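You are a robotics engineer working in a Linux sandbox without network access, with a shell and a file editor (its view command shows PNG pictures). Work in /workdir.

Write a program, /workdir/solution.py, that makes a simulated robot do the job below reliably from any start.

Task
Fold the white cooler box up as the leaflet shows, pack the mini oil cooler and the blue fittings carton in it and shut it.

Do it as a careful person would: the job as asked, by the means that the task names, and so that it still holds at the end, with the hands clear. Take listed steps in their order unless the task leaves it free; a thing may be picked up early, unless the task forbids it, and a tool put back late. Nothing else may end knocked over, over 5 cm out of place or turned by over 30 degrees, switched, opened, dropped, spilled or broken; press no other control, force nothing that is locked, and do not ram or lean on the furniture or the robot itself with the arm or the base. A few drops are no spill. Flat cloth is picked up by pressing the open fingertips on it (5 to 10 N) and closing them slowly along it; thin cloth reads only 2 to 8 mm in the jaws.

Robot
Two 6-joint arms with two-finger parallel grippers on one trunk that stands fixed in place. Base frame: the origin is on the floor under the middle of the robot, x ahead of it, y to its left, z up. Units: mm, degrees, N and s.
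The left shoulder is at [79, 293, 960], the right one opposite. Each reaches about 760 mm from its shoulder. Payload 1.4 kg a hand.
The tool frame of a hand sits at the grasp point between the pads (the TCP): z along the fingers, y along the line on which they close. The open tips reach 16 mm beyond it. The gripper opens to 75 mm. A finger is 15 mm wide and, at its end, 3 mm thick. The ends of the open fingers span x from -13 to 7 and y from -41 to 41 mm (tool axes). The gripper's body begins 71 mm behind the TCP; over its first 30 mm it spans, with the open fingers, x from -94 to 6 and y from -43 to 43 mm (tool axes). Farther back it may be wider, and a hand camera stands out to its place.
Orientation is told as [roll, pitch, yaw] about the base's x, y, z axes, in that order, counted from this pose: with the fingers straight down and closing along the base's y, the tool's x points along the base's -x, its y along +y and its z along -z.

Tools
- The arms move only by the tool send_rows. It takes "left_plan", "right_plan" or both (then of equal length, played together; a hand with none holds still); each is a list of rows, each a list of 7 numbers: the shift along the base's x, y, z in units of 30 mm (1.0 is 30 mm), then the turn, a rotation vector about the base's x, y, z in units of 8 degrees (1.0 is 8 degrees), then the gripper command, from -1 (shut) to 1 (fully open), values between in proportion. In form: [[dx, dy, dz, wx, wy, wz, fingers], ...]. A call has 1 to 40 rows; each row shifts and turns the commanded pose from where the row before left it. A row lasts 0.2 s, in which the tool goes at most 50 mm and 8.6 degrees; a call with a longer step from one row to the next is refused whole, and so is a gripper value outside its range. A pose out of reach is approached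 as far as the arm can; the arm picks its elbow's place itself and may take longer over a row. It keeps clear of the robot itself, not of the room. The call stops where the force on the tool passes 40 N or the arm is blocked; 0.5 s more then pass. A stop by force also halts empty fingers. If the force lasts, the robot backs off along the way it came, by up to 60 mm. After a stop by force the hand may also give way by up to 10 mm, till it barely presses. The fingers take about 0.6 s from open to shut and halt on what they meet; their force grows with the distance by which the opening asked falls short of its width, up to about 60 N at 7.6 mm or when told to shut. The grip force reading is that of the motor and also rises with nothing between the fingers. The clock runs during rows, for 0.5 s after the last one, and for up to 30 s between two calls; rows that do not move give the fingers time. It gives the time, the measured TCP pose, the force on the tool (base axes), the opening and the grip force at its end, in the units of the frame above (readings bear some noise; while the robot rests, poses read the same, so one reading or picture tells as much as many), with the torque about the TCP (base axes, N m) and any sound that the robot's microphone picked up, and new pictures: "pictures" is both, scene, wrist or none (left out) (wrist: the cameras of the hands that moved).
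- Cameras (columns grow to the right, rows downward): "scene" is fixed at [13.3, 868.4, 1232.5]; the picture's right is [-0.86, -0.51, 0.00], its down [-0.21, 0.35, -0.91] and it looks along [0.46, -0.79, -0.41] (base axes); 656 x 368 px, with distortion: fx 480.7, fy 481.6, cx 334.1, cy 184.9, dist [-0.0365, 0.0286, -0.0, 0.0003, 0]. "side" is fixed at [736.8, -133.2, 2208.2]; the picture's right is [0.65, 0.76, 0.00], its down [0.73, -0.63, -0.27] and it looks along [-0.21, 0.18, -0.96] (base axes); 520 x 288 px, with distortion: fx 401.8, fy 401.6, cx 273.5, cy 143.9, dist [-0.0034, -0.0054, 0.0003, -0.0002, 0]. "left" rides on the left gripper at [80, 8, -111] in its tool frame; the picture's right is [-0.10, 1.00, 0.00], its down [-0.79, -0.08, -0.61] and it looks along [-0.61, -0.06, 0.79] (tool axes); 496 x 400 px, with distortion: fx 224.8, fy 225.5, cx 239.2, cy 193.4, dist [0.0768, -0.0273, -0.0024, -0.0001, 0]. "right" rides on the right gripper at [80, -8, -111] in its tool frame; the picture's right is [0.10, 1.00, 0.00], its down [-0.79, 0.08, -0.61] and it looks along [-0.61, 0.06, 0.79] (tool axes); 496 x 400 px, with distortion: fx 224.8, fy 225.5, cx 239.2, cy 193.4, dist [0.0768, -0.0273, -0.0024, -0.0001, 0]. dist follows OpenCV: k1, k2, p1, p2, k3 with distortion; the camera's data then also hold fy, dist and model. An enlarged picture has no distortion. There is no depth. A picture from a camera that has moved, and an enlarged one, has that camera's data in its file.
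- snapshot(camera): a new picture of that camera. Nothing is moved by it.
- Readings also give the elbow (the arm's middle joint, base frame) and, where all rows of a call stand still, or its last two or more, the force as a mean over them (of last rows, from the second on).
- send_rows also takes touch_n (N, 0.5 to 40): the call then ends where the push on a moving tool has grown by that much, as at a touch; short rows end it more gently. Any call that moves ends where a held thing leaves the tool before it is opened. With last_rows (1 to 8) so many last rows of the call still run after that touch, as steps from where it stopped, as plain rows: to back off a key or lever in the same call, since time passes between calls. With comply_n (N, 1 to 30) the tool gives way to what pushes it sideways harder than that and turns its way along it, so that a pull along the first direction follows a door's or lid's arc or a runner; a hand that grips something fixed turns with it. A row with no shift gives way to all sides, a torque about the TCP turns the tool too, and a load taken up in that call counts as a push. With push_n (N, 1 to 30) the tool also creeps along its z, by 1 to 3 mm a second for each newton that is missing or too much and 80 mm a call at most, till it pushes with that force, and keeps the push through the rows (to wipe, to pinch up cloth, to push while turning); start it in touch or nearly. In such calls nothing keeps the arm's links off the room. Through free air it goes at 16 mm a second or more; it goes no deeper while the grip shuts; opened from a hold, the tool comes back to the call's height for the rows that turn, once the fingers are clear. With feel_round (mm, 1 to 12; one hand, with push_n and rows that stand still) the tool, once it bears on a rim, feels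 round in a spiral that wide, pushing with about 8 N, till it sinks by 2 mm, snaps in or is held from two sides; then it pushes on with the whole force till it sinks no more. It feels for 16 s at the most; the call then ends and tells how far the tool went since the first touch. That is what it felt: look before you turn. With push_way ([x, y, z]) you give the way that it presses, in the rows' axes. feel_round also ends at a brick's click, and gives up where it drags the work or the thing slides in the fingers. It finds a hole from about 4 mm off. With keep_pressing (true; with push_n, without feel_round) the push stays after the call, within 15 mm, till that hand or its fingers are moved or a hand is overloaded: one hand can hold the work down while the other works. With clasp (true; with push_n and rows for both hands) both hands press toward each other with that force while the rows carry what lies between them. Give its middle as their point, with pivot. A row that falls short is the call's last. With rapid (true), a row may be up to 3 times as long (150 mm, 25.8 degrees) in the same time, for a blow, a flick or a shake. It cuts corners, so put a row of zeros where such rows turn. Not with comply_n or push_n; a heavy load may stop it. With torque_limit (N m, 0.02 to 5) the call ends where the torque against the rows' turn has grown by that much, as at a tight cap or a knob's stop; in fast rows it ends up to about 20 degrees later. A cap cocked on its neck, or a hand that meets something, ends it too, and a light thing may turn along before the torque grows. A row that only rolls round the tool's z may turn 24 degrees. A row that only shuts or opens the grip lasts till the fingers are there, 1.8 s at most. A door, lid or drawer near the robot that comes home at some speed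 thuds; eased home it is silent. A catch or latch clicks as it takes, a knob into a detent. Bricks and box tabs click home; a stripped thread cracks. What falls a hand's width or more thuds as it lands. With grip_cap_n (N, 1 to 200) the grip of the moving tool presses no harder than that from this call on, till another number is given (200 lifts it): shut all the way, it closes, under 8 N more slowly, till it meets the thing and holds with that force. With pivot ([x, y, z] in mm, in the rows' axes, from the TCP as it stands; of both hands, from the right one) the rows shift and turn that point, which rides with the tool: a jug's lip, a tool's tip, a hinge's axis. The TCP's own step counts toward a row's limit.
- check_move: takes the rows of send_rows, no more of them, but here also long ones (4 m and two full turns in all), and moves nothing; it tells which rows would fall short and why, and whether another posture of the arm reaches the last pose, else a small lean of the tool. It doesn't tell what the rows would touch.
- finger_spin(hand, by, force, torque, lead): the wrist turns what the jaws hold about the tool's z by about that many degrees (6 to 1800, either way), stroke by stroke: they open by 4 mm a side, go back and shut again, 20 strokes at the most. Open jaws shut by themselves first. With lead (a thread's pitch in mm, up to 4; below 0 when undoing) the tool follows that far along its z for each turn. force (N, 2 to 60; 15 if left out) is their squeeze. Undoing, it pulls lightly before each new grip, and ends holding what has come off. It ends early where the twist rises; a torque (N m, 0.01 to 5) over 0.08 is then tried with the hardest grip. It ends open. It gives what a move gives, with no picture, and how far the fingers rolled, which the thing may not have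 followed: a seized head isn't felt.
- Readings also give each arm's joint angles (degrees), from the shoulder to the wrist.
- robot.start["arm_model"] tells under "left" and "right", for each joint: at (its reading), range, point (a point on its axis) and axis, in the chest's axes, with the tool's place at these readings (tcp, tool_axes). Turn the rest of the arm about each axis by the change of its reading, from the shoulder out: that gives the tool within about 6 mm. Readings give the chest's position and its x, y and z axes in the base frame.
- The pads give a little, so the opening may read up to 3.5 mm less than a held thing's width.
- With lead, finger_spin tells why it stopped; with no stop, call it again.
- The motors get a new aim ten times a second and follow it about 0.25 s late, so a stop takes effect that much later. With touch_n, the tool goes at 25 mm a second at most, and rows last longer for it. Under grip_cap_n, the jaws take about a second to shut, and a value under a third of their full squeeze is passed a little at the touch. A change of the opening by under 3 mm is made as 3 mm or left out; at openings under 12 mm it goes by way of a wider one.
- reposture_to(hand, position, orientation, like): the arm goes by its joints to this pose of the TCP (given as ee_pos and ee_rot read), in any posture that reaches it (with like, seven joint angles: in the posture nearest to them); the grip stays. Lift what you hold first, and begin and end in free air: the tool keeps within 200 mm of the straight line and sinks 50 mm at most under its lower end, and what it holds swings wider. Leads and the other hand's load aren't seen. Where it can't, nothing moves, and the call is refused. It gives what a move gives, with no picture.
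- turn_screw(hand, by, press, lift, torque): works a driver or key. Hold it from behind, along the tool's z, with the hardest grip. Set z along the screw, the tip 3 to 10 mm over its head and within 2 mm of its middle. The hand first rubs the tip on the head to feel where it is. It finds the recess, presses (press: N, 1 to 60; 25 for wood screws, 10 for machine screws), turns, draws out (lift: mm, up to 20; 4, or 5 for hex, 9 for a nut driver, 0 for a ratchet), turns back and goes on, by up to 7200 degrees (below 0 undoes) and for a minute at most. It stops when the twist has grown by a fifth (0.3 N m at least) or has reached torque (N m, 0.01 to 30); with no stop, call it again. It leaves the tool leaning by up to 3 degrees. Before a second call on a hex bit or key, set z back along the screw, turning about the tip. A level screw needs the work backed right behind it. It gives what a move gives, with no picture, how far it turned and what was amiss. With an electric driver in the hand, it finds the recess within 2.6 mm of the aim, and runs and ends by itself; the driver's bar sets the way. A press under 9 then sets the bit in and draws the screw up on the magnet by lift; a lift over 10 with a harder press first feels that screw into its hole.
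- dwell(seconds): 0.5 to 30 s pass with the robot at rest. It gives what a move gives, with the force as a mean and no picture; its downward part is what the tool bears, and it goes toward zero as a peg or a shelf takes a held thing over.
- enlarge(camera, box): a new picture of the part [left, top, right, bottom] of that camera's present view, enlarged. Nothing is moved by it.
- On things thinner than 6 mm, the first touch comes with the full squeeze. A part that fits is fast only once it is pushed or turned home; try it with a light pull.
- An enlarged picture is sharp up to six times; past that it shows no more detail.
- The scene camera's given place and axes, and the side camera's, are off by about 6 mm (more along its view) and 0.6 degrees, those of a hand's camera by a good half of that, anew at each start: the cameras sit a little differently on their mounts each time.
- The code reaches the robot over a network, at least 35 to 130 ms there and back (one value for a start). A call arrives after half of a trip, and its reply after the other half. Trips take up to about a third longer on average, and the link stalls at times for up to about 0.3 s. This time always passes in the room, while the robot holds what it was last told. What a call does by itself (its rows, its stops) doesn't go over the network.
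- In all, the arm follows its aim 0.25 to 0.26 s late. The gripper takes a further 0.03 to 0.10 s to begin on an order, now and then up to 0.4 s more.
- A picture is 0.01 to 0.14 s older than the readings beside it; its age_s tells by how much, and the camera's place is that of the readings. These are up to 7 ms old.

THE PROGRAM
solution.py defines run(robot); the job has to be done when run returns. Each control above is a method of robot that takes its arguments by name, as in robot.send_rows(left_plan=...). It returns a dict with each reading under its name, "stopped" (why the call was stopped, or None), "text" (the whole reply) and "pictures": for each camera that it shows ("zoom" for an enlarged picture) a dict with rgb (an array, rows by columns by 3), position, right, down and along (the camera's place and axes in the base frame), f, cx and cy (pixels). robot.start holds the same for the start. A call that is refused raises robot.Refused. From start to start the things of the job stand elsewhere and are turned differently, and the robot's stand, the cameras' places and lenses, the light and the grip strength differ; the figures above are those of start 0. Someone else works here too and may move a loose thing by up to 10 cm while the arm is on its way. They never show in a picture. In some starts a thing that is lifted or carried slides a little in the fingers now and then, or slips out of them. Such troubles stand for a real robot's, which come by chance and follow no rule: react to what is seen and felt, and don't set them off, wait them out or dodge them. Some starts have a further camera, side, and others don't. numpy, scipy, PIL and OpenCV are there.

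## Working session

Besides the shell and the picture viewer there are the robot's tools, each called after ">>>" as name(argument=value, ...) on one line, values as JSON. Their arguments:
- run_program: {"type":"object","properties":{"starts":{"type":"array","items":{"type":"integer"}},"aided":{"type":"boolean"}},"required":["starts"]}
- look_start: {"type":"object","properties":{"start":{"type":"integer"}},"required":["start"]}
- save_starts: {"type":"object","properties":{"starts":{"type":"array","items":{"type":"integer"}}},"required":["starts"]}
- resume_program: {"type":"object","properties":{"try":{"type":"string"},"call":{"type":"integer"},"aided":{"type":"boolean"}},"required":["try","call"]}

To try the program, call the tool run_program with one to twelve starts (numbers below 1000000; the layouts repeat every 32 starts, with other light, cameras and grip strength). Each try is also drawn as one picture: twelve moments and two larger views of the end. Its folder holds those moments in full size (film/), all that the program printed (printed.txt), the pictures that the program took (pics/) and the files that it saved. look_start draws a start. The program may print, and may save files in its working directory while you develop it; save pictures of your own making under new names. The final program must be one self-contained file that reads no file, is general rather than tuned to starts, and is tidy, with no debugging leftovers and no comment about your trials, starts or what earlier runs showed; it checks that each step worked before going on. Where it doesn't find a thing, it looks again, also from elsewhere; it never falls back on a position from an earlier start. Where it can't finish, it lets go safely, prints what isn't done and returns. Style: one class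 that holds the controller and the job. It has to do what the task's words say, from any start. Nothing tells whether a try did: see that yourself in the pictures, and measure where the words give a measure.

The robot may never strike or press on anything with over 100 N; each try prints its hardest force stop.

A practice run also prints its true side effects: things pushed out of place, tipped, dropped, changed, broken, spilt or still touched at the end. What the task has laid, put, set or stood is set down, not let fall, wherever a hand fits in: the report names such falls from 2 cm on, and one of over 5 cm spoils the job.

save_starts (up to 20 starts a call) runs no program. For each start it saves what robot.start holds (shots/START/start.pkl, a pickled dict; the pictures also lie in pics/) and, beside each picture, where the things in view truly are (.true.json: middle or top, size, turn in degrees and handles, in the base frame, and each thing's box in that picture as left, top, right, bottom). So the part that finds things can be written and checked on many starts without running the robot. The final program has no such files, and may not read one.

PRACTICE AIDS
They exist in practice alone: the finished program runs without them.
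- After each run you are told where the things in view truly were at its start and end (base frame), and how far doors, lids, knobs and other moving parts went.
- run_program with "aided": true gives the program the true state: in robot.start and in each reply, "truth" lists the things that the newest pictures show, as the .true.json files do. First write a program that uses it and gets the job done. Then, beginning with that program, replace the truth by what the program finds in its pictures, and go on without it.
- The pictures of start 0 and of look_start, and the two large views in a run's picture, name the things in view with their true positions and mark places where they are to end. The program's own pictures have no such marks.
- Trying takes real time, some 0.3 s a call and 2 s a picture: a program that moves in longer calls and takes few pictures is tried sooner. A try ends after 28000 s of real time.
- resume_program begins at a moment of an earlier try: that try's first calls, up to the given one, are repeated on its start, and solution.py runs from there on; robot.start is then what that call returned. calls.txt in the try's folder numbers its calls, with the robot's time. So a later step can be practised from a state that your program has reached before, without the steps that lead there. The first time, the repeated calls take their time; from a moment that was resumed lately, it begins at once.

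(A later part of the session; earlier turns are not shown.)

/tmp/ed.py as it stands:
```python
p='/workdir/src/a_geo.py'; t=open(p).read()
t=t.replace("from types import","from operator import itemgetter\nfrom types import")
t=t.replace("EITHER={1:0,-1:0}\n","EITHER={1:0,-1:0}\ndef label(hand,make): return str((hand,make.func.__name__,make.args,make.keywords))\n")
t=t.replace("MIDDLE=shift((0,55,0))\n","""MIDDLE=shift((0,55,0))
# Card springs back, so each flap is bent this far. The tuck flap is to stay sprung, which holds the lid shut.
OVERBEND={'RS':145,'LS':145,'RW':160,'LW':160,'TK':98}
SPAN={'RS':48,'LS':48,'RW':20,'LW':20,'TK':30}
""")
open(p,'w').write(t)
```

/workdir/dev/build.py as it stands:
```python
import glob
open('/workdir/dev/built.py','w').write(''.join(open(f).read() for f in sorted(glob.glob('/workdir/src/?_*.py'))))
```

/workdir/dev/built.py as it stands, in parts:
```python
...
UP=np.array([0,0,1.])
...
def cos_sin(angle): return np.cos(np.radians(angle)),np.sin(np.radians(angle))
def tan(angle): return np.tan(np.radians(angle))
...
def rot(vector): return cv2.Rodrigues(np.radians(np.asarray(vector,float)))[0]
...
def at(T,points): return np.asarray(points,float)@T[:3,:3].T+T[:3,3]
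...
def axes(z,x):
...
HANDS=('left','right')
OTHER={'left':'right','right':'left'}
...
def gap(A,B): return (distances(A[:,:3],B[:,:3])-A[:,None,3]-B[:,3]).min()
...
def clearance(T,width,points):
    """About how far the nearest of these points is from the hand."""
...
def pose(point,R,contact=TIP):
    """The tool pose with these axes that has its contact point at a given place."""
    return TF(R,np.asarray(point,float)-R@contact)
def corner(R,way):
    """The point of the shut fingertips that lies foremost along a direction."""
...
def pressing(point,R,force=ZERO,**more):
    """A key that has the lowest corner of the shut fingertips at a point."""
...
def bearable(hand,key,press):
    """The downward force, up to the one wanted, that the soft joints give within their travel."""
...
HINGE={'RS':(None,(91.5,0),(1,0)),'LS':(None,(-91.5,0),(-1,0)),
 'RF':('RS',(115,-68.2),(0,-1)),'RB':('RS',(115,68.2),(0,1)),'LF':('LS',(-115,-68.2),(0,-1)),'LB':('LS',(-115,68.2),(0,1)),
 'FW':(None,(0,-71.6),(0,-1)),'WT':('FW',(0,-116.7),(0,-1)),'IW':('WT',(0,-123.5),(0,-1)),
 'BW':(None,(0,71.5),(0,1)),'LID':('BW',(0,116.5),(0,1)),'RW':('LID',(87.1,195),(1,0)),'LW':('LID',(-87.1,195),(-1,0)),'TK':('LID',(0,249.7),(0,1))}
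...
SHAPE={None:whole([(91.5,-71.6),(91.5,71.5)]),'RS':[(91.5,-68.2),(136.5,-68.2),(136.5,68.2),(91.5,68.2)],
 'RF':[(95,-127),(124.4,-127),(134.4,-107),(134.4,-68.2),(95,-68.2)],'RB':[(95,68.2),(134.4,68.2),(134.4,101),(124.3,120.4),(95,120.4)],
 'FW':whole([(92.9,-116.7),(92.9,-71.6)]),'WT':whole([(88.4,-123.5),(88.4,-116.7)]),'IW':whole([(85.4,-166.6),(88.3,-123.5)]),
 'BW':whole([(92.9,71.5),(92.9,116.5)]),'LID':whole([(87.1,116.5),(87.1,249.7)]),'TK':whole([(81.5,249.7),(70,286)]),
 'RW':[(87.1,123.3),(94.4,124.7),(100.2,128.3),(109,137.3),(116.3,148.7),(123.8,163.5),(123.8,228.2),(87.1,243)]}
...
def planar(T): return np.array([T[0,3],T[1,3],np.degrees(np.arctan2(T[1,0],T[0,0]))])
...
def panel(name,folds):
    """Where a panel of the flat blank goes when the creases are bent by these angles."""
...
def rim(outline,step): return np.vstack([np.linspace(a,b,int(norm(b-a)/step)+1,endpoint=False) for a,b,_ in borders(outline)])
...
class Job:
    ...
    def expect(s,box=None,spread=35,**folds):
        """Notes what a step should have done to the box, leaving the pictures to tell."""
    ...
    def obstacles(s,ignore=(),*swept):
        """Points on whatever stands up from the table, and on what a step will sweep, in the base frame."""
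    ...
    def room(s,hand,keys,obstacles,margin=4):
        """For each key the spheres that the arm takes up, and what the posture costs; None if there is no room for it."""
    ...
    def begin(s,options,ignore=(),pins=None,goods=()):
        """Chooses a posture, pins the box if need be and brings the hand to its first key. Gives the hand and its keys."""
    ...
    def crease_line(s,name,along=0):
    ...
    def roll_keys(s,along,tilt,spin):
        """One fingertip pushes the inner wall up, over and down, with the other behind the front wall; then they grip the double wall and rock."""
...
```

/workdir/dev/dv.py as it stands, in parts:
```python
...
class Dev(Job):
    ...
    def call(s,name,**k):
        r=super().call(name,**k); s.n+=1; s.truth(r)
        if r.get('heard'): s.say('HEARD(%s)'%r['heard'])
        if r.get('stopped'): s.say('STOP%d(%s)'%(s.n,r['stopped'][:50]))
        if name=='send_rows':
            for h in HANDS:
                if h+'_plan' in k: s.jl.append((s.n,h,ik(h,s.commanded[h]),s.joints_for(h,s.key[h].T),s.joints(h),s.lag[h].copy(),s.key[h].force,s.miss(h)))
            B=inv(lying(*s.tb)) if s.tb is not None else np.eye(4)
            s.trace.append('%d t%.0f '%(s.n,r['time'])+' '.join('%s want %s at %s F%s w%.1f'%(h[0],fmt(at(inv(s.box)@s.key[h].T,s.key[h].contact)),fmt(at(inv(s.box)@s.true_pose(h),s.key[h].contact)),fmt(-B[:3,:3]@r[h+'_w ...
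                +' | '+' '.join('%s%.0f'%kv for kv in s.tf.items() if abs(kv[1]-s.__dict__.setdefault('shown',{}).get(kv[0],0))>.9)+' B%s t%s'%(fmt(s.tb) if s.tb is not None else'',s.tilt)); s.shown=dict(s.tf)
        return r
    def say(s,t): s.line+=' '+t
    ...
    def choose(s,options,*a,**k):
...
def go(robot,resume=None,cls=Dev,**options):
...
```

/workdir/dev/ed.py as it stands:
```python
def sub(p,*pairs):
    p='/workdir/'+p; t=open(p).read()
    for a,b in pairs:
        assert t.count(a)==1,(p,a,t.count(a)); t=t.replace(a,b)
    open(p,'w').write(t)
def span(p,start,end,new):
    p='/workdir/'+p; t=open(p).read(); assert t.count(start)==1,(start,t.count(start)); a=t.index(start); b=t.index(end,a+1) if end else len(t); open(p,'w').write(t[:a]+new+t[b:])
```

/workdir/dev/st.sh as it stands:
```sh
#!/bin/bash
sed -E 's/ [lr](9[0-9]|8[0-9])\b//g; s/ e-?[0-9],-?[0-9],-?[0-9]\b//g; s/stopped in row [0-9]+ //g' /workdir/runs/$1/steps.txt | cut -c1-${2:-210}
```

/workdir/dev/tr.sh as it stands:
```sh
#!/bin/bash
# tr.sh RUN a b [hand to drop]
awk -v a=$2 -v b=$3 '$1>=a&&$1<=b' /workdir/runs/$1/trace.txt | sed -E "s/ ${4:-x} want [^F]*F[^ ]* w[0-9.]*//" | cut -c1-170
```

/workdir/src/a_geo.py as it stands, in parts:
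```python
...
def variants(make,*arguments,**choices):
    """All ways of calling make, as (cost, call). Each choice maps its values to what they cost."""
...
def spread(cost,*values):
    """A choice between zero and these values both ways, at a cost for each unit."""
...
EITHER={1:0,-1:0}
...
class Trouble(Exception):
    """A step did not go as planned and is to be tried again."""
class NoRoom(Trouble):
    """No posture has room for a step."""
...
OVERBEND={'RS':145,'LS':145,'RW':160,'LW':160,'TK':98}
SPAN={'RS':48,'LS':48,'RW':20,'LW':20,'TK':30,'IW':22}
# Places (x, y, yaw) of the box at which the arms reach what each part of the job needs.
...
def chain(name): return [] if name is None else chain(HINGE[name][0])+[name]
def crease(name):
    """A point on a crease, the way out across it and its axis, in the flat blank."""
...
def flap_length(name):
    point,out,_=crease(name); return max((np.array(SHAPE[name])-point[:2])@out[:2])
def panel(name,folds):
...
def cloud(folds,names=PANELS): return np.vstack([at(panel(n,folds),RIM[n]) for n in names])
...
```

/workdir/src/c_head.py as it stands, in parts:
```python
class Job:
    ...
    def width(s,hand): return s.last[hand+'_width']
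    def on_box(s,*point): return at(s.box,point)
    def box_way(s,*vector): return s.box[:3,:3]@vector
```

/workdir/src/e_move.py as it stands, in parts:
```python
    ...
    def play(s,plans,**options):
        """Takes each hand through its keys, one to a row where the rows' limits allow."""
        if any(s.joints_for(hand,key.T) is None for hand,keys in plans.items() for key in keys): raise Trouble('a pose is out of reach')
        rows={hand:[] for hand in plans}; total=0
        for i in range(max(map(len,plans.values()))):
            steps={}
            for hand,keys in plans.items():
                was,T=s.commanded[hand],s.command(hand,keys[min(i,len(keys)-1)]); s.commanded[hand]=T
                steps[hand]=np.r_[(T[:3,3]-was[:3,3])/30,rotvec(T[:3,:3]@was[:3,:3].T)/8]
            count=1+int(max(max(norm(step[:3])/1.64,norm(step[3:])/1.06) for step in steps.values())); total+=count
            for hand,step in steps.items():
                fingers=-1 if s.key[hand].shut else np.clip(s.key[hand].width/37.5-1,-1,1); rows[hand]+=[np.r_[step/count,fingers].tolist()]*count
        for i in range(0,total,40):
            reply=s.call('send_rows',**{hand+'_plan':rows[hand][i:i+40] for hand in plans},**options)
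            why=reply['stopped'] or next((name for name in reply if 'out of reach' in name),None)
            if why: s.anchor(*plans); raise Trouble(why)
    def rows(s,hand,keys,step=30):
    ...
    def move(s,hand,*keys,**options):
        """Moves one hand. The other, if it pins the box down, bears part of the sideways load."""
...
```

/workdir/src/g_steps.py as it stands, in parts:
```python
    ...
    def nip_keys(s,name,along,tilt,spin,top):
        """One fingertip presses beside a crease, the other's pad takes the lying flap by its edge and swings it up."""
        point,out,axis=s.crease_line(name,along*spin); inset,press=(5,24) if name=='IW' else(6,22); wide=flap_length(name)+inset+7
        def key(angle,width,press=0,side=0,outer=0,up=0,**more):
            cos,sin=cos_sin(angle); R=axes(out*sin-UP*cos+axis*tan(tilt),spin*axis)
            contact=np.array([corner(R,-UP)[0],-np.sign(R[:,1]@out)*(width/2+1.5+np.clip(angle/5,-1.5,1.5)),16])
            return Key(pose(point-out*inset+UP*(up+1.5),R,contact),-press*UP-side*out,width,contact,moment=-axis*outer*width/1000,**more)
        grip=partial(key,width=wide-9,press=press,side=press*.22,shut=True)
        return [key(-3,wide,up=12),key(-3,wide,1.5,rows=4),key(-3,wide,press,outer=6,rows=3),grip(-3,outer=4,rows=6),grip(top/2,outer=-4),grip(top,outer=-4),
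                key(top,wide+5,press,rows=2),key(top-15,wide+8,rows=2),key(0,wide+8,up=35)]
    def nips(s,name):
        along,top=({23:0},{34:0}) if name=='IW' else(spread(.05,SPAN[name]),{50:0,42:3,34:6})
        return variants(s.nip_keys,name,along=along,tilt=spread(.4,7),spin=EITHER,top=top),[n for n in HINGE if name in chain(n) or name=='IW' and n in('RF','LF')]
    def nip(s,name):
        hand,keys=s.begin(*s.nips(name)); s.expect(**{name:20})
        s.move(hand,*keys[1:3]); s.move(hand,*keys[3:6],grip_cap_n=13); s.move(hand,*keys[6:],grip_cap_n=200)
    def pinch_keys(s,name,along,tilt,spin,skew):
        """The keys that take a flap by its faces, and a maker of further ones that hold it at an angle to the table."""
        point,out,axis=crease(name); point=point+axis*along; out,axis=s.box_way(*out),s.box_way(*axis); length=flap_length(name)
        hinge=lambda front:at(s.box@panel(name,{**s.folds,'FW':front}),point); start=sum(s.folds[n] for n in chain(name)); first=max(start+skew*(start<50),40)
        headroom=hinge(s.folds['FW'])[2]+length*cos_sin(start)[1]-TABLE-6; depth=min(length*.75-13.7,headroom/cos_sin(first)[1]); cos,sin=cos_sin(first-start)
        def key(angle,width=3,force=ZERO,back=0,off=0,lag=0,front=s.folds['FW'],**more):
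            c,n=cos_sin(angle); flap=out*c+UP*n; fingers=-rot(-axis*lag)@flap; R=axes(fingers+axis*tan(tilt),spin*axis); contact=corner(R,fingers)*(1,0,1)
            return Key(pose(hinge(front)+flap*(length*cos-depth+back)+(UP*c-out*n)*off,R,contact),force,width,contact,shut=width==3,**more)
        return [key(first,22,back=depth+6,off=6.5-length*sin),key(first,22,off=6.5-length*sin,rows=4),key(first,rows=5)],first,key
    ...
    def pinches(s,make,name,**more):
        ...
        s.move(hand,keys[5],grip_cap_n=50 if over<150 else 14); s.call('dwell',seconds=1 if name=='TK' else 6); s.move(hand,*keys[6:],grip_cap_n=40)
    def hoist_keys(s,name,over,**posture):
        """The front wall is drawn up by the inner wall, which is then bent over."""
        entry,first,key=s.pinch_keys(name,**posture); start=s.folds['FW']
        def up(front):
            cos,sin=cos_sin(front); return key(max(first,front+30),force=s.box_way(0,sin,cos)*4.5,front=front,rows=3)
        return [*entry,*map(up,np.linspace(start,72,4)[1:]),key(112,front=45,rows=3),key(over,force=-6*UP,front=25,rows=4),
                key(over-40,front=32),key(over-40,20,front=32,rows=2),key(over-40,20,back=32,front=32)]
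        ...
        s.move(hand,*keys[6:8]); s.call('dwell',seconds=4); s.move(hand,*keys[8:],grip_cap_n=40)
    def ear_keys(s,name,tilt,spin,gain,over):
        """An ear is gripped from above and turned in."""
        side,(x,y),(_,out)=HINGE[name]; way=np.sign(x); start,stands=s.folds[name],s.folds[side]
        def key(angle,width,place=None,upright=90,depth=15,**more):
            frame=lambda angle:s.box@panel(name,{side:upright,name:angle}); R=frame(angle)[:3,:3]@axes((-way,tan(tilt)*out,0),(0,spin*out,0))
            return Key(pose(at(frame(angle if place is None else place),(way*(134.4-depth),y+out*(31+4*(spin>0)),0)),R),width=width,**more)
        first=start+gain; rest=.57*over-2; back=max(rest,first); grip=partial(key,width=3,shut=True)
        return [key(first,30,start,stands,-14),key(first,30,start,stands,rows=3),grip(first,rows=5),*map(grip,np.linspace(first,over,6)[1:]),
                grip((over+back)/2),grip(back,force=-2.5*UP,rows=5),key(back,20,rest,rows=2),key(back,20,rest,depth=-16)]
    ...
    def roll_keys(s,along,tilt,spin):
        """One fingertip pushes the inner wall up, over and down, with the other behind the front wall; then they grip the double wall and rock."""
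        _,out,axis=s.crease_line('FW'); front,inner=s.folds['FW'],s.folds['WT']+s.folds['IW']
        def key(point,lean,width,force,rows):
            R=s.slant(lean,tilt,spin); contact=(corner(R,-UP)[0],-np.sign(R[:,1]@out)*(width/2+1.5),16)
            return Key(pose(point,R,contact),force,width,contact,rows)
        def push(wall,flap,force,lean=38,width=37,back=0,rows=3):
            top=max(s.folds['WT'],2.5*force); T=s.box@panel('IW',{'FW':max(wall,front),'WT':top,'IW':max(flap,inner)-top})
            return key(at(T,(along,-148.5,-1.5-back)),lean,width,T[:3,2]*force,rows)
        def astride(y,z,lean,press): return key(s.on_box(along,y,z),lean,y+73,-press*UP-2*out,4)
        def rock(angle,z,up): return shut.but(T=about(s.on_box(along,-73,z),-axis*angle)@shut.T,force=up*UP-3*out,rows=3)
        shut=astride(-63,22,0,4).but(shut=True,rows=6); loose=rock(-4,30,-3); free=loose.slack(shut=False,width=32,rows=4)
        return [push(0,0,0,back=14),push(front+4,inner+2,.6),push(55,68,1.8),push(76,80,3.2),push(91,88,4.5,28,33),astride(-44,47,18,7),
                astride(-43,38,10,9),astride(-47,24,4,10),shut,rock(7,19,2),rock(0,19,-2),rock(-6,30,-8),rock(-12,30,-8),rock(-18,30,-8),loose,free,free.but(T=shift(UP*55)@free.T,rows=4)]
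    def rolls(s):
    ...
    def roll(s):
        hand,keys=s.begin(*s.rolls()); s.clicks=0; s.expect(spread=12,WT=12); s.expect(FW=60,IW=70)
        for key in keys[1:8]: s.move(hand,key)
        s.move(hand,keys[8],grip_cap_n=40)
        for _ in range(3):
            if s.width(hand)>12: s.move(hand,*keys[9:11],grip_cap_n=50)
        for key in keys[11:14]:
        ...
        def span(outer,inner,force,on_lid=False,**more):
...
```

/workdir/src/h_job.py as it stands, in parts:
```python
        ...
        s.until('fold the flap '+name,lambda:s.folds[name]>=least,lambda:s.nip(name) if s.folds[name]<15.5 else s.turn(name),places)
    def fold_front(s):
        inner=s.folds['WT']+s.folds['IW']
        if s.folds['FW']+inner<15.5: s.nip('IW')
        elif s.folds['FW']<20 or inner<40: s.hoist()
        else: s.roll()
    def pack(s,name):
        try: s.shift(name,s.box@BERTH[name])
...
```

```bash
cd /workdir && dev/tr.sh 069_start10 306 350 l | sed 's/ want [^ ]*//; s/ B3[^ ]*//'
```

```text
306 t465 r at 21,-137,48 F-1,-1,1 w37.4 |  t0
307 t466 r at 20,-136,47 F-0,-1,0 w37.4 |  t0
308 t472 r at 19,-44,32 F-1,-0,-4 w26.2 | RF90 IW117 WT18 RS85 FW89 LS84 LF90 t0
309 t474 |  t0
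310 t476 r at 19,-62,59 F1,0,0 w38.2 | RF88 IW89 WT8 FW69 LS83 LF88 t0
311 t477 r at 19,-62,88 F-0,-0,1 w38.2 | IW66 WT6 FW50 t0
314 t481 r at 19,-64,99 F-1,-0,1 w38.2 |  t0
315 t483 r at -1,-108,116 F-3,0,0 w38.2 |  t0
318 t485 |  t0
319 t486 |  t0
320 t487 |  t0
321 t489 |  t0
322 t490 r at -1,-100,67 F-1,-1,-0 w38.2 |  t0
323 t491 r at -1,-101,68 F-0,-1,1 w38.2 |  t0
324 t492 r at -0,-100,71 F-1,0,1 w38.2 |  t0
326 t493 r at -0,-100,71 F-1,1,2 w38.2 |  t0
327 t498 r at 0,-39,25 F3,1,-7 w26.4 | RF90 IW123 WT18 RS85 FW90 LS85 LF90 t0
328 t500 r at 0,-52,22 F1,1,-4 w14.5 | IW125 WT38 RS87 LS87 t0
329 t502 r at 0,-53,22 F1,2,-4 w9.2 | IW124 WT52 t0 60 lean1.8 wt52.0 g39
330 t503 r at 1,-55,23 F-3,-4,-6 w10.4 | IW122 t0 a8 lean7.1 wt52.4 g46
331 t504 r at 0,-55,21 F2,1,-6 w8.5 | WT57 t0 a0 lean1.7 wt57.4 g36
332 t505 r at 0,-55,20 F5,6,-7 w9.2 | IW120 WT59 t0 a-8 lean-4.5 wt59.3 g40
333 t506 r at 0,-55,19 F4,8,-6 w11.6 | IW119 WT60 t0 a-16 lean-10.8 wt60.3 g53
334 t508 r at 1,-56,19 F3,10,-7 w14.5 | IW118 WT61 t1 a-24 lean-17.9 wt61.4 g54
335 t509 r at 1,-56,20 F2,9,-7 w16.5 |  t1 a-30 lean-23.1 wt62.3 g54
336 t510 r at 1,-55,20 F0,6,-8 w11.9 | IW121 WT58 BW0 t0 a-16 lean-12.1 wt58.2 g54
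337 t511 r at 2,-54,22 F-1,-2,-6 w8.3 |  t0 a0 lean0.9 wt57.9 g35
338 t513 r at 2,-55,22 F-1,-4,-7 w10.4 | WT55 t0 a8 lean7.2 wt54.8 g46
339 t514 r at 1,-54,20 F3,5,-8 w9.2 | IW120 WT59 t0 a-8 lean-4.4 wt59.4 g39
340 t516 r at 1,-56,18 F2,10,-7 w15.0 | IW119 WT61 t0 a-24 lean-18.2 wt60.7 g50
341 t518 r at 2,-55,19 F-3,-2,-6 w8.3 | IW121 WT58 t0 a0 lean1.2 wt58.5 g52
342 t519 r at 2,-56,18 F-0,-0,-19 w8.3 |  t0 D0 lean0.8 wt58.6 g51
343 t520 r at 2,-56,19 F-2,-6,-20 w10.7 | WT56 t0 D10 lean7.5 wt56.1 g55
344 t522 r at 1,-54,16 F3,8,-21 w9.4 | IW119 WT61 t0 D-10 lean-5.3 wt60.6 g54
345 t523 r at 2,-56,17 F-3,-5,-21 w10.7 | WT57 t0 D10 lean7.3 wt57.1 g55
346 t524 r at 1,-54,15 F5,9,-18 w9.5 | IW118 WT61 t0 D-10 lean-5.4 wt61.0 g54
347 t526 r at 1,-56,12 F1,9,-22 w15.8 | IW118 WT62 t0 D-24 lean-17.7 wt62.1 g54
348 t527 r at 1,-55,13 F-2,-1,-18 w8.3 | IW120 WT59 t0 D0 lean0.1 wt59.1 g46
349 t528 r at 2,-55,15 F-3,-1,-3 w8.7 |  t0 20 lean1.1 wt59.3 g19
350 t529 r at 2,-55,13 F1,1,-20 w8.7 |  t0 L0 lean0.8 wt59.8 g19
```

```bash
cd /workdir && dev/tr.sh 069_start10 351 370 l | sed 's/ want [^ ]*//; s/ B3[^ ]*//'; dev/st.sh 069_start10 330; grep -o "STOP[^)]*)[^)]*)" runs/069_start10/trace.txt; tail -n 3 runs/069_start10/calls.txt
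```

```text
351 t531 r at 2,-56,13 F-0,-3,-21 w12.1 | IW116 t0 L10 lean8.1 wt59.5 g20
352 t533 r at 3,-54,-0 F2,8,-19 w10.9 | IW119 t0 L-10 lean-5.5 wt59.9 g17
353 t534 r at 4,-56,1 F-0,-4,-15 w12.6 | IW117 t0 L10 lean7.6 wt59.6 g18
354 t536 r at 3,-53,-0 F0,8,-18 w12.9 | IW118 WT57 t0 L-10 lean-5.0 wt57.4 g16
355 t538 r at 3,-55,1 F2,10,-20 w21.8 | WT56 t0 L-24 lean-17.5 wt55.9 g21
356 t539 r at 5,-56,1 F-1,-1,-16 w9.9 | IW121 WT58 t0 L0 lean0.1 wt57.5 g14
 >375,40,-52 >360,135,-85 roll:R(20,0,-1) r73 STOP308((right hand): the held thing lef) TROUBLE((right hand): the held) l19! r18 B349,51,4 IW66-14 FW50-23 RESCUE [313 t477]
 roll:R(0,0,-1) l17! r71 r44 UNFINISHED Unfinished('x')
STOP308(stopped in row 24 (right hand): the held thing lef)
354 536.2 s send_rows
355 537.5 s send_rows
356 538.9 s send_rows
```

```bash
cd /workdir && cat > dev/e5.py <<'E'
import sys,pickle; sys.path.insert(0,'dev')
from dv import *
for st,n in((10,294),(1,320),(5,352)):
    s=Dev(None,('067_start%d'%st,n)); print(planar(s.box)); res=[]
    for a,t,sp in itertools.product((0,20,40,55,-20,-40,-55),(0,12,-12,25,-25),(1,-1)):
      for h in HANDS:
        K=s.roll_keys(a,t,sp); r=s.room(h,K,s.obstacles(HINGE))
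        if not r: continue
        A=np.vstack(r[0][[8,11]]); o=OTHER[h]
        for x,tb,spb,ln in itertools.product((-75,-55,55,75),(-45,-35,-20,20,35,45),(1,-1),(0,)):
            if abs(x-a)<40 or tb*(x-a)>0: continue
            R=axes(s.box_way(tan(tb),tan(ln),-1),s.box_way(0,spb,0)); k=pressing(s.on_box(x,-66,49),R,-25*UP); rb=s.room(o,[k],s.obstacles(HINGE))
            if rb: res.append((gap(A,rb[0][0]),h,a,t,sp,round(r[1]),'B',x,tb,spb,round(rb[1]),round(bearable(o,k,30))))
    res.sort(key=lambda r:-min(r[0],25)+abs(r[2])*.1+abs(r[3])*.2+abs(r[8])*.1+r[5]+r[10])
    for r in res[:7]: print('%.0f'%r[0],*r[1:])
E
OMP_NUM_THREADS=1 python3 dev/e5.py
```

```text
[358.5  42.7   3.4]
-24 right 20 12 -1 0 B -55 20 1 0 30
-22 right 55 12 -1 0 B -55 20 1 0 30
-33 right 0 0 -1 2 B -55 20 1 0 30
-24 right 40 0 -1 7 B -55 20 1 0 30
-29 right 40 12 -1 0 B -55 20 1 0 30
-31 right 20 25 -1 0 B -55 20 1 0 30
-39 right 0 12 -1 0 B -55 20 1 0 30
[362.4  46.3   0.3]
[364.7  18.2   5.1]
17 right 55 0 -1 6 B -75 20 1 0 30
2 right 40 0 -1 3 B -75 20 1 0 30
-0 right 55 12 -1 0 B -75 20 1 0 30
-3 right 55 0 -1 6 B -55 20 1 0 30
-13 right 40 12 -1 0 B -75 20 1 0 30
-17 right 20 0 -1 1 B -75 20 1 0 30
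-18 right 40 0 -1 3 B -55 20 1 0 30
```

```bash
cd /workdir && cat > dev/e5.py <<'E'
import sys,pickle; sys.path.insert(0,'dev')
from dv import *
for st,n in((10,294),(1,320),(5,352)):
    s=Dev(None,('067_start%d'%st,n)); print(planar(s.box)); res=[]
    for a,t,sp in itertools.product((0,20,40,-20,-40),(0,12,-12,25,-25),(1,-1)):
      for h in HANDS:
        K=s.roll_keys(a,t,sp); r=s.room(h,K,s.obstacles(HINGE))
        if not r: continue
        A=np.vstack(r[0][[8,11]]); o=OTHER[h]
        for x,yaw,tb,ln in itertools.product((-75,-55,-35,55,75),(-40,-20,0,20,40),(0,15,-15,30,-30),(35,)):
            if abs(x-a)<40: continue
            R=s.box[:3,:3]@rot(UP*yaw)@rot([0,tb,0])@axes((0,-tan(ln),-1),(0,-1,0)); k=pressing(s.on_box(x,-74,48),R,-25*UP); rb=s.room(o,[k],s.obstacles(HINGE))
            if rb: res.append((gap(A,rb[0][0]),h,a,t,sp,round(r[1]),'B',x,yaw,tb,round(rb[1]),round(bearable(o,k,30))))
    res.sort(key=lambda r:-min(r[0],20)+abs(r[2])*.1+abs(r[3])*.2+abs(r[8])*.1+abs(r[9])*.1+r[5]+r[10])
    for r in res[:7]: print('%.0f'%r[0],*r[1:])
E
OMP_NUM_THREADS=1 python3 dev/e5.py
```

```text
[358.5  42.7   3.4]
19 right 0 25 -1 0 B 75 -20 15 0 21
30 right -40 12 -1 0 B 75 -20 15 0 21
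21 right -20 25 -1 0 B 75 -20 0 1 20
38 right -20 25 -1 0 B 75 -20 15 0 21
19 right -20 25 -1 0 B 55 -20 15 1 21
25 right -20 25 -1 0 B 75 -40 0 3 21
12 right -20 12 -1 0 B 75 -20 15 0 21
[362.4  46.3   0.3]
24 right -40 12 -1 0 B 75 -20 0 0 20
36 right -20 25 -1 0 B 75 -20 0 0 20
18 right 0 25 -1 0 B 75 -20 0 0 20
25 right -40 12 -1 0 B 55 -20 15 2 22
17 right -20 25 -1 0 B 55 -20 0 0 20
33 right -20 25 -1 0 B 55 -20 15 2 22
26 right -20 12 -1 0 B 75 -20 15 6 21
[364.7  18.2   5.1]
19 right 0 25 -1 0 B 75 -20 15 3 20
32 right -40 12 -1 0 B 75 -20 15 3 20
25 right -20 25 -1 0 B 75 -40 0 2 20
24 right -40 25 -1 0 B 55 -40 0 0 21
37 right -20 25 -1 0 B 75 -20 15 3 20
19 right -20 25 -1 0 B 75 -20 0 4 18
42 right -40 25 -1 0 B 75 -40 0 2 20
```

```bash
cd /workdir
cat > dev/e6.py <<'E'
import sys,pickle; sys.path.insert(0,'dev')
from dv import *
s=Dev(None,('067_start10',222)); E=at(s.box,np.vstack([at(panel(n,s.folds),rim(SHAPE[n],2)) for n in('RF','LF')]))
for inset in(5,8):
  for along in(15,20,23,26,29):
    out=[]
    for top in(30,34,38,42,46,50):
        point,o,axis=s.crease_line('WT',along); cos,sin=cos_sin(top); R=axes(o*sin-UP*cos,axis); w=54
        c=np.array([corner(R,-UP)[0],-np.sign(R[:,1]@o)*(w/2+3),16]); T=pose(point-o*inset+UP*1.5,R,c); out.append(clearance(T,w,E))
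    print(inset,along,np.round(out,1))
E
OMP_NUM_THREADS=1 python3 dev/e6.py; grep -n "nip\|roll" runs/066_start10/steps.txt | cut -c1-200 | tail -n 8
```

```text
5 15 [-0.  -3.  -5.8 -6.3 -5.6 -4.3]
5 20 [ 1.1 -1.7 -2.5 -2.8 -3.  -1.8]
5 23 [ 1.9  0.1 -0.4 -0.7 -0.9 -0.3]
5 26 [2.9 2.2 1.7 1.4 1.2 1.3]
5 29 [2.8 1.8 1.3 0.9 0.5 0.1]
8 15 [-1.1 -3.6 -4.7 -4.9 -3.5 -2.6]
8 20 [ 0.3 -0.8 -1.2 -1.4 -1.5  0.1]
8 23 [1.9 1.3 0.9 0.7 0.6 1.5]
8 26 [4.  3.4 3.  2.8 2.7 2.8]
8 29 [2.  1.5 1.1 0.7 0.3 0. ]
4: nipRS:L(48,0,1,50) l98 l92 STOP47(stopped in row 15 (left hand): the held thing left) TROUBLE(stopped in row 15 (left hand): the held ) l99 B397,70,-78 e7,-1,-0 RS18+1 [50 t63]
7: nipLS:L(0,0,-1,34) l99 l88 l99 B399,49,-77 e6,-0,0 LS12-0 [95 t132]
```

```bash
cd /workdir && cat > /tmp/p2.py <<'E'
import sys; sys.path.insert(0,'dev')
from ed import *
sub('src/a_geo.py',("""    point,out,_=crease(name); return max((np.array(SHAPE[name])-point[:2])@out[:2])""","""    \"\"\"How far a flap reaches from its crease; the wall top counts as one flap with the inner wall.\"\"\"
    point,out,_=crease(name); return max((np.array(SHAPE['IW' if name=='WT' else name])-point[:2])@out[:2])"""),("'TK':30,'IW':22}","'TK':30,'WT':22}"),
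("class NoRoom(Trouble):",'class Slipped(Trouble):\n    """What the fingers held has left them."""\nclass NoRoom(Trouble):'))
sub('src/e_move.py',("raise Trouble(why)","raise(Slipped if 'held thing' in why else Trouble)(why)"))
sub('src/g_steps.py',("inset,press=(5,24) if name=='IW' else(6,22); wide","inset,press=6,22; wide"),
("""        along,top=({23:0},{34:0}) if name=='IW' else(spread(.05,SPAN[name]),{50:0,42:3,34:6})
        return variants(s.nip_keys,name,along=along,tilt=spread(.4,7),spin=EITHER,top=top),[n for n in HINGE if name in chain(n) or name=='IW' and n in('RF','LF')]""",
"""        along={26:0} if name=='WT' else spread(.05,SPAN[name]); options=variants(s.nip_keys,name,along=along,tilt=spread(.4,7),spin=EITHER,top={50:0,42:3,34:6})
        return options,[n for n in HINGE if name in chain(n) or name=='WT' and n in('RF','LF')]"""),
("s.move(hand,*keys[3:6],grip_cap_n=13)","s.move(hand,*keys[3:6],grip_cap_n=9 if name=='WT' else 13)"),
("start=sum(s.folds[n] for n in chain(name)); first","start=sum(s.folds[n] for n in chain('IW' if name=='WT' else name)); first"))
span('src/g_steps.py',"    def hoist_keys(","    def ear_keys(",'''    def hoist_keys(s,name,top,**posture):
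        """The front wall is drawn up by the inner wall."""
        entry,first,key=s.pinch_keys(name,**posture); start,ahead=s.folds['FW'],s.folds['WT']+s.folds['IW']; rest=.62*top-7
        def up(front):
            cos,sin=cos_sin(front); return key(max(first,front+ahead+3),force=s.box_way(0,sin,cos)*3.5,front=front,rows=3)
        return [*entry,*map(up,np.linspace(start,top,4)[1:]),key(rest+ahead,front=rest,rows=3),key(rest+ahead,20,front=rest,rows=2),key(rest+ahead,20,back=32,front=rest)]
    def base_pins(s,swept): return partial(s.pins_on,[(0,30),(40,30),(-40,30),(0,10)],22,swept)
    def hoists(s): return *s.pinches(s.hoist_keys,'WT',top={88:0,75:4}),s.base_pins([cloud({'FW':88,'WT':25},['IW'])])
    def hoist(s):
        hand,keys=s.begin(*s.hoists()); s.expect(FW=45); s.move(hand,keys[1]); s.move(hand,*keys[2:6],grip_cap_n=50)
        if s.width(hand)<1: raise Trouble('the flap is not in the fingers')
        s.call('dwell',seconds=3); s.move(hand,*keys[6:],grip_cap_n=40)
''')
sub('src/g_steps.py',("""            top=max(s.folds['WT'],2.5*force); T=s.box@panel('IW',{'FW':max(wall,front),'WT':top,'IW':max(flap,inner)-top})
            return key(at(T,(along,-148.5,-1.5-back)),lean,width,T[:3,2]*force,rows)""","""            bend=s.folds['IW']+1.5*force; T=s.box@panel('IW',{'FW':max(wall,front),'WT':max(flap,inner)-bend,'IW':bend})
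            return key(at(T,(along,-145,-1.5-back)),lean,width,T[:3,2]*force,rows)"""),
("[push(0,0,0,back=14),push(front+4,inner+2,.6),push(55,68,1.8),push(76,80,3.2),push(91,88,4.5,28,33),astride(-44,47,18,7),\n                astride(-43,38,10,9),astride(-47,24,4,10),",
"[push(0,0,0,back=16),push(front+6,inner+2,.6),push(91,inner+12,2.5),push(91,60,6.5,34),push(91,88,6,24,35),astride(-43,44,15,8),\n                astride(-43,37,10,10),astride(-47,24,4,11),"),
("        for key in keys[1:8]: s.move(hand,key)\n","        for key in keys[1:8]:\n            with suppress(Slipped): s.move(hand,key)\n"))
span('src/h_job.py',"    def fold_front(s):","    def pack(",'''    def fold_front(s):
        """The wall top has to give before the inner wall does: only then do the two spring down into the slots."""
        if s.folds['FW']+s.folds['WT']+s.folds['IW']<15.5: s.nip('WT')
        elif s.folds['FW']<30: s.hoist()
        else: s.roll()
''')
sub('dev/dv.py',("        if r.get('stopped'): s.say(","        if r.get('stopped'): s.trace.append('%d STOPTEXT '%s.n+r['text'][:420].replace('\\n',' | ')); s.say("))
E
python3 /tmp/p2.py && python3 dev/build.py; cat > solution.py <<'E'
import sys; sys.path.insert(0,'/workdir/dev')
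from dv import *
def run(robot): go(robot,resume=['067'],stop=130)
E
cat > dev/e6.py <<'E'
import sys,pickle; sys.path.insert(0,'dev')
from dv import *
s=Dev(None,('067_start10',222)); s.choose(*s.nips('WT')); s.folds['WT']=20; s.choose(*s.hoists()); s.folds['FW']=46; s.choose(*s.rolls()); print(s.line)
E
OMP_NUM_THREADS=1 python3 dev/e6.py
```

```text
 nipWT:L(26,0,1,50) hoistWT:R(0,0,1,15,75) roll:R(20,0,-1)
```

>>> resume_program(try="067_start10", call=222, aided=true)

```text
start 10: the program ran to its end; ended at 509 s after 114 calls; force stops 0; side effects: none; picture: runs/070_start10/film.png
truly, at the start (base frame, mm): white cooler box middle [433.0, -16.0, 741.0], turned -72.0 degrees; mini oil cooler middle [583.0, -263.0, 753.0], turned 40.0 degrees; white cooler box inside top [435.0, -15.0, 743.0], turned -72.0 degrees; blue fittings carton middle [413.0, -254.0, 753.0], turned 122.0 degrees; folded blue t-shirt middle [482.0, 516.0, 769.0], turned -89.0 degrees; folded blue t-shirt middle [490.0, 507.0, 749.0], turned -91.0 degrees; white cooler box right front ear middle [377.0, -154.0, 741.0], turned to -0.0 degrees (shut 90.0, open 0.0); white cooler box inner wall middle [295.0, -61.0, 741.0], turned to 0.0 degrees (shut 90.0, open 0.0); white cooler box wall top middle [319.0, -53.0, 741.0], turned to -0.0 degrees (shut 90.0, open 0.0); white cooler box right side middle [469.0, -124.0, 741.0], turned to 0.0 degrees (shut 90.0, open 0.0); white cooler box front wall middle [344.0, -45.0, 741.0], turned to -0.0 degrees (shut 90.0, open 0.0); white cooler box left side middle [397.0, 93.0, 741.0], turned to 0.0 degrees (shut 90.0, open 0.0); white cooler box left back ear middle [486.0, 122.0, 741.0], turned to 0.0 degrees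 (shut 90.0, open 0.0); white cooler box left front ear middle [306.0, 62.0, 741.0], turned to -0.0 degrees (shut 90.0, open 0.0); white cooler box right back ear middle [558.0, -94.0, 741.0], turned to 0.0 degrees (shut 90.0, open 0.0); white cooler box left lid wing middle [577.0, 142.0, 741.0], turned to 0.0 degrees (shut 90.0, open 0.0)
truly, at the end (base frame, mm): white cooler box middle [349.0, 56.0, 741.0], turned 4.0 degrees; mini oil cooler middle [583.0, -263.0, 753.0], turned 40.0 degrees; white cooler box inside top [349.0, 58.0, 743.0], turned 4.0 degrees; blue fittings carton middle [413.0, -254.0, 753.0], turned 122.0 degrees; white cooler box wall top middle [354.0, -12.0, 787.0], turned to 79.8 degrees (shut 90.0, open 0.0); white cooler box inner wall middle [354.0, -8.0, 766.0], turned to 99.1 degrees (shut 90.0, open 0.0); white cooler box front wall middle [354.0, -15.0, 764.0], turned to 89.4 degrees (shut 90.0, open 0.0); white cooler box left front ear middle [291.0, -16.0, 765.0], turned to 89.6 degrees (shut 90.0, open 0.0); white cooler box right front ear middle [417.0, -7.0, 765.0], turned to 89.6 degrees (shut 90.0, open 0.0); white cooler box left back ear middle [278.0, 121.0, 764.0], turned to 87.3 degrees (shut 90.0, open 0.0); white cooler box right back ear middle [410.0, 131.0, 764.0], turned to 85.8 degrees (shut 90.0, open 0.0); white cooler box back wall middle [342.0, 150.0, 742.0], turned to 0.0 degrees (shut 90.0, open 0.0); white cooler box left side middle [257.0, 50.0, 764.0], turned to 88.8 degrees (shut 90.0, open 0.0); white cooler box right side middle [441.0, 63.0, 764.0], turned to 88.8 degrees (shut 90.0, open 0.0); white cooler box lid middle [336.0, 239.0, 742.0], turned to -0.0 degrees (shut 90.0, open 0.0);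 white cooler box left lid wing middle [232.0, 234.0, 742.0], turned to 0.1 degrees (shut 90.0, open 0.0)
truly, parts that move: white cooler box right front ear turns from 90 (shut) to 0 (open) degrees: -0 at the start, -11 to 151.7 on the way, 89.6 at the end; white cooler box inner wall turns from 90 (shut) to 0 (open) degrees: 0 at the start, -1.4 to 108.5 on the way, 99.1 at the end; white cooler box wall top turns from 90 (shut) to 0 (open) degrees: -0 at the start, -0 to 98.2 on the way, 79.8 at the end; white cooler box right side turns from 90 (shut) to 0 (open) degrees: 0 at the start, 0 to 141.4 on the way, 88.8 at the end; white cooler box front wall turns from 90 (shut) to 0 (open) degrees: -0 at the start, -0.2 to 92.2 on the way, 89.4 at the end; white cooler box left side turns from 90 (shut) to 0 (open) degrees: 0 at the start, 0 to 140.4 on the way, 88.8 at the end; white cooler box left back ear turns from 90 (shut) to 0 (open) degrees: 0 at the start, -9.1 to 152 on the way, 87.3 at the end; white cooler box left front ear turns from 90 (shut) to 0 (open) degrees: -0 at the start, -8.8 to 151.7 on the way, 89.6 at the end
 UNFINISHED Unfinished('stop') t508 real 264
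```

```bash
cd /workdir && dev/st.sh 070_start10; dev/tr.sh 070_start10 222 340 | grep -E '\| [A-Z]{2}|STOP' | sed 's/ want [^ ]*//g; s/ B3[^ ]*//' | cut -c1-140| head -60
```

```text
 >375,40,-52 >370,80,-100 nipWT:L(26,0,1,50) l59 B350,51,4 [236 t359]
 nipWT:L(26,0,1,42) B349,55,4 RF83+4 WT11-1 [247 t374]
 nipWT:L(26,-7,1,42) B348,57,4 IW3-3 [261 t391]
 hoistWT:R(0,0,1,15,75) r78 B348,57,4 IW6-6 FW37+2 [279 t421]
 roll:R(20,0,-1) l76 r71 l62 r76 B348,57,4 IW10+24 WT41-34 FW52-16 RESCUE [307 t460]
 roll:R(0,0,-1) l72 r49! HEARD(click, click) l75 B349,56,4 IW99+1 WT80+0 RS89-0 FW89-0 LS89-0 [336 t508]
 UNFINISHED Unfinished('stop')
233 t356 l at -29,-98,-10 F1,4,-13 w34.9 | IW-1 WT3 t0
244 t370 l at -27,-106,-6 F-1,6,-12 w46.9 | IW14 WT34 t0
245 t372 l at -28,-110,38 F1,-2,0 w69.5 | RF83 IW-1 WT11 t0
258 t388 l at -27,-106,-6 F-1,5,-10 w43.5 | IW19 WT37 t0
259 t390 l at -28,-109,39 F2,-3,-0 w69.9 | IW3 WT13 t0
274 t412 l at -9,35,-2 F1,-2,-22 w0.0 r at -1,-83,79 F4,4,1 w2.0 | RF86 IW6 WT19 RS83 FW69 t0
276 t419 l at -10,36,-2 F1,-2,-22 w0.0 r at 4,-142,82 F0,0,0 w20.1 | WT16 FW37 t0
292 t441 l at -7,37,-2 F-0,-0,-22 w0.0 r at 20,-118,58 F-0,0,-0 w37.1 | FW44 t0
293 t442 l at -7,37,-2 F0,0,-21 w0.0 r at 21,-60,70 F4,4,-1 w37.1 | RF91 IW7 WT20 FW90 LF91 t0
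294 t443 l at -8,35,-2 F0,-1,-19 w0.0 r at 21,-48,62 F2,4,-6 w37.2 | RF105 IW15 WT40 FW92 LF106 t0
295 t444 l at -8,36,-2 F3,0,-22 w0.0 r at 21,-44,53 F1,2,-7 w34.3 | WT59 t0
296 t446 l at -8,36,-2 F-0,-0,-21 w0.0 r at 21,-44,52 F2,4,-10 w31.3 | IW17 WT60 t0
297 t447 l at -7,35,-2 F2,-1,-22 w0.0 r at 21,-44,50 F3,5,-12 w31.3 | IW20 t0
298 t448 l at -7,36,-2 F1,0,-20 w0.0 r at 20,-43,47 F3,5,-18 w27.0 | IW26 WT63 RS84 LS84 t0
299 t450 l at -7,35,-2 F2,-1,-21 w0.0 r at 22,-51,48 F3,4,-11 w0.0 | RF103 IW14 WT70 RS85 LS85 LF103 t0
300 t452 l at -7,35,-1 F1,-1,-22 w0.0 r at 22,-50,47 F2,4,-14 w0.0 | IW15 t0
302 t454 l at -6,35,-1 F1,-2,-21 w0.0 r at 22,-50,45 F3,3,-14 w0.0 | WT74 t0
304 t457 l at -7,37,-2 F2,-1,-24 w0.0 r at 20,-69,76 F1,1,0 w32.1 | RF88 IW11 WT47 RS84 FW76 LS83 LF88 t0
305 t460 l at 2,31,98 F1,-0,1 w0.0 r at 23,-66,97 F-0,0,1 w32.3 | WT41 FW52 t0
319 t484 l at -5,35,-2 F1,-1,-22 w0.0 r at -1,-88,65 F2,1,-1 w37.2 | FW59 t0
320 t485 l at -4,35,-2 F1,-1,-21 w0.0 r at -1,-50,57 F3,2,-2 w37.2 | RF96 IW12 WT55 FW91 LF97 t0
321 t486 l at -3,34,-1 F2,-3,-22 w0.0 r at -2,-49,54 F1,2,-2 w37.2 | RF98 IW14 WT60 t0
322 t487 l at -5,35,-2 F1,1,-21 w0.0 r at -1,-48,50 F1,2,-6 w34.3 | RF99 IW18 WT65 LF99 t0
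323 t489 l at -3,34,-1 F1,-1,-21 w0.0 r at -2,-48,48 F2,5,-9 w31.3 | IW22 WT68 t0
324 t490 l at -3,34,-1 F1,-1,-20 w0.0 r at -2,-48,46 F2,5,-13 w31.3 | IW24 WT69 t0
325 t492 l at -3,34,-1 F2,-1,-22 w0.0 r at -1,-45,25 F-0,1,-9 w25.3 | RF92 IW40 WT98 RS90 LS91 LF92 t0
326 t494 l at -3,34,-1 F1,-1,-22 w0.0 r at -1,-57,25 F1,5,-5 w17.0 | RF91 IW58 LF91 t0
327 t496 l at -3,34,-1 F1,-3,-22 w0.0 r at -1,-58,26 F3,6,-3 w12.2 | IW94 WT74 RS88 LS88 t0
328 t498 l at -3,34,-1 F1,-2,-21 w0.0 r at -1,-59,26 F2,5,-3 w9.4 | IW108 WT69 t0
329 t499 l at -3,34,-1 F1,-1,-21 w0.0 r at -1,-60,24 F2,7,-8 w10.0 | IW108 t0
330 t500 l at -3,34,-1 F2,-3,-22 w0.0 r at -1,-61,23 F3,7,-8 w11.1 | RF90 IW102 WT79 LF90 t0
331 t502 l at -3,34,-1 F2,-2,-23 w0.0 r at -1,-62,22 F2,8,-8 w13.1 | IW100 WT81 t0
333 t506 l at -3,34,-2 F2,-2,-23 w0.0 r at -1,-64,74 F-0,-1,1 w32.0 | IW99 FW89 t0
```

```bash
cd /workdir
cat > /tmp/p3.py <<'E'
import sys; sys.path.insert(0,'dev')
from ed import *
span('src/g_steps.py',"        def astride(y,z,lean,press)","        def rock(","        def astride(y,z,lean,press,inward): return key(s.on_box(along,y,z),lean,(y+77)/cos_sin(lean)[0],-press*UP-inward*out,4)\n")
sub('src/g_steps.py',("shut=astride(-63,22,0,4)","shut=astride(-61,22,0,4,2)"),
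("push(91,inner+12,2.5),push(91,60,6.5,34),push(91,88,6,24,35),astride(-43,44,15,8),\n                astride(-43,37,10,10),astride(-47,24,4,11),",
"push(89,inner+12,2.3),push(89,58,6,34),astride(-49,54,24,6.5,-.5),astride(-48,45,15,8,-1.5),\n                astride(-48,36,10,10,-1.5),astride(-47,24,4,11,0),"),
("s.expect(spread=12,WT=12); s.expect(FW=60,IW=70)","s.expect(spread=7,FW=50,WT=42); s.expect(IW=20)"),
("s.move(hand,*keys[3:6],grip_cap_n=9 if name=='WT' else 13); ","s.move(hand,*keys[3:6],grip_cap_n=11.5 if name=='WT' else 13); s.call('dwell',seconds=3); "),
("        s.move(hand,keys[8],grip_cap_n=40)\n","        s.move(hand,keys[8],grip_cap_n=40)\n        if not 6<s.width(hand)<30: raise Trouble('the wall is not in the fingers')\n"))
E
python3 /tmp/p3.py && python3 dev/build.py; cat > solution.py <<'E'
import sys; sys.path.insert(0,'/workdir/dev')
from dv import *
def run(robot): go(robot,resume=['067'],stop=600)
E
```

```text
(no output)
```

>>> resume_program(try="067_start10", call=222, aided=true)

```text
start 10: the program ran to its end; ended at 901 s after 392 calls; force stops 0; side effects: none; picture: runs/071_start10/film.png
truly, at the start (base frame, mm): white cooler box middle [433.0, -16.0, 741.0], turned -72.0 degrees; mini oil cooler middle [583.0, -263.0, 753.0], turned 40.0 degrees; white cooler box inside top [435.0, -15.0, 743.0], turned -72.0 degrees; blue fittings carton middle [413.0, -254.0, 753.0], turned 122.0 degrees; folded blue t-shirt middle [482.0, 516.0, 769.0], turned -89.0 degrees; folded blue t-shirt middle [490.0, 507.0, 749.0], turned -91.0 degrees; white cooler box right front ear middle [377.0, -154.0, 741.0], turned to -0.0 degrees (shut 90.0, open 0.0); white cooler box inner wall middle [295.0, -61.0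, 741.0], turned to 0.0 degrees (shut 90.0, open 0.0); white cooler box wall top middle [319.0, -53.0, 741.0], turned to -0.0 degrees (shut 90.0, open 0.0); white cooler box right side middle [469.0, -124.0, 741.0], turned to 0.0 degrees (shut 90.0, open 0.0); white cooler box front wall middle [344.0, -45.0, 741.0], turned to -0.0 degrees (shut 90.0, open 0.0); white cooler box left side middle [397.0, 93.0, 741.0], turned to 0.0 degrees (shut 90.0, open 0.0); white cooler box left back ear middle [486.0, 122.0, 741.0], turned to 0.0 degrees (shut 90.0, open 0.0); white cooler box left front ear middle [306.0, 62.0, 741.0], turned to -0.0 degrees (shut 90.0, open 0.0); white cooler box right back ear middle [558.0, -94.0, 741.0], turned to 0.0 degrees (shut 90.0, open 0.0); white cooler box left lid wing middle [577.0, 142.0, 741.0], turned to 0.0 degrees (shut 90.0, open 0.0)
truly, at the end (base frame, mm): white cooler box middle [404.0, 43.0, 741.0], turned 12.0 degrees; mini oil cooler middle [398.0, 68.0, 756.0], turned 11.0 degrees; white cooler box inside top [403.0, 45.0, 743.0], turned 12.0 degrees; blue fittings carton middle [384.0, 10.0, 756.0], turned -168.0 degrees; white cooler box back wall middle [388.0, 114.0, 764.0], turned to 87.4 degrees (shut 90.0, open 0.0); folded blue t-shirt middle [482.0, 516.0, 769.0], turned -89.0 degrees; white cooler box left back ear middle [325.0, 96.0, 764.0], turned to 89.8 degrees (shut 90.0, open 0.0); folded blue t-shirt middle [490.0, 507.0, 749.0], turned -91.0 degrees; white cooler box lid middle [402.0, 50.0, 783.0], turned to 95.4 degrees (shut 90.0, open 0.0); white cooler box right lid wing middle [486.0, 66.0, 766.0], turned to 95.3 degrees (shut 90.0, open 0.0); white cooler box right side middle [493.0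, 63.0, 764.0], turned to 89.7 degrees (shut 90.0, open 0.0); white cooler box left lid wing middle [319.0, 30.0, 766.0], turned to 94.7 degrees (shut 90.0, open 0.0); white cooler box left front ear middle [357.0, -37.0, 764.0], turned to 89.6 degrees (shut 90.0, open 0.0); white cooler box left side middle [314.0, 24.0, 764.0], turned to 89.7 degrees (shut 90.0, open 0.0); white cooler box wall top middle [418.0, -24.0, 787.0], turned to 81.1 degrees (shut 90.0, open 0.0); white cooler box front wall middle [419.0, -27.0, 764.0], turned to 89.4 degrees (shut 90.0, open 0.0)
truly, parts that move: white cooler box right front ear turns from 90 (shut) to 0 (open) degrees: -0 at the start, -0 to 99.4 on the way, 89.6 at the end; white cooler box inner wall turns from 90 (shut) to 0 (open) degrees: 0 at the start, -1.5 to 107.7 on the way, 97.9 at the end; white cooler box wall top turns from 90 (shut) to 0 (open) degrees: -0 at the start, -0 to 97.9 on the way, 81.1 at the end; white cooler box right side turns from 90 (shut) to 0 (open) degrees: 0 at the start, 0 to 90.3 on the way, 89.7 at the end; white cooler box front wall turns from 90 (shut) to 0 (open) degrees: -0 at the start, -0.6 to 91.5 on the way, 89.4 at the end; white cooler box left side turns from 90 (shut) to 0 (open) degrees: 0 at the start, 0 to 90.3 on the way, 89.7 at the end; white cooler box left back ear turns from 90 (shut) to 0 (open) degrees: 0 at the start, 0 to 90.1 on the way, 89.8 at the end; white cooler box left front ear turns from 90 (shut) to 0 (open) degrees: -0 at the start, -0 to 99.4 on the way, 89.6 at the end
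 DONE t901 real 829
```

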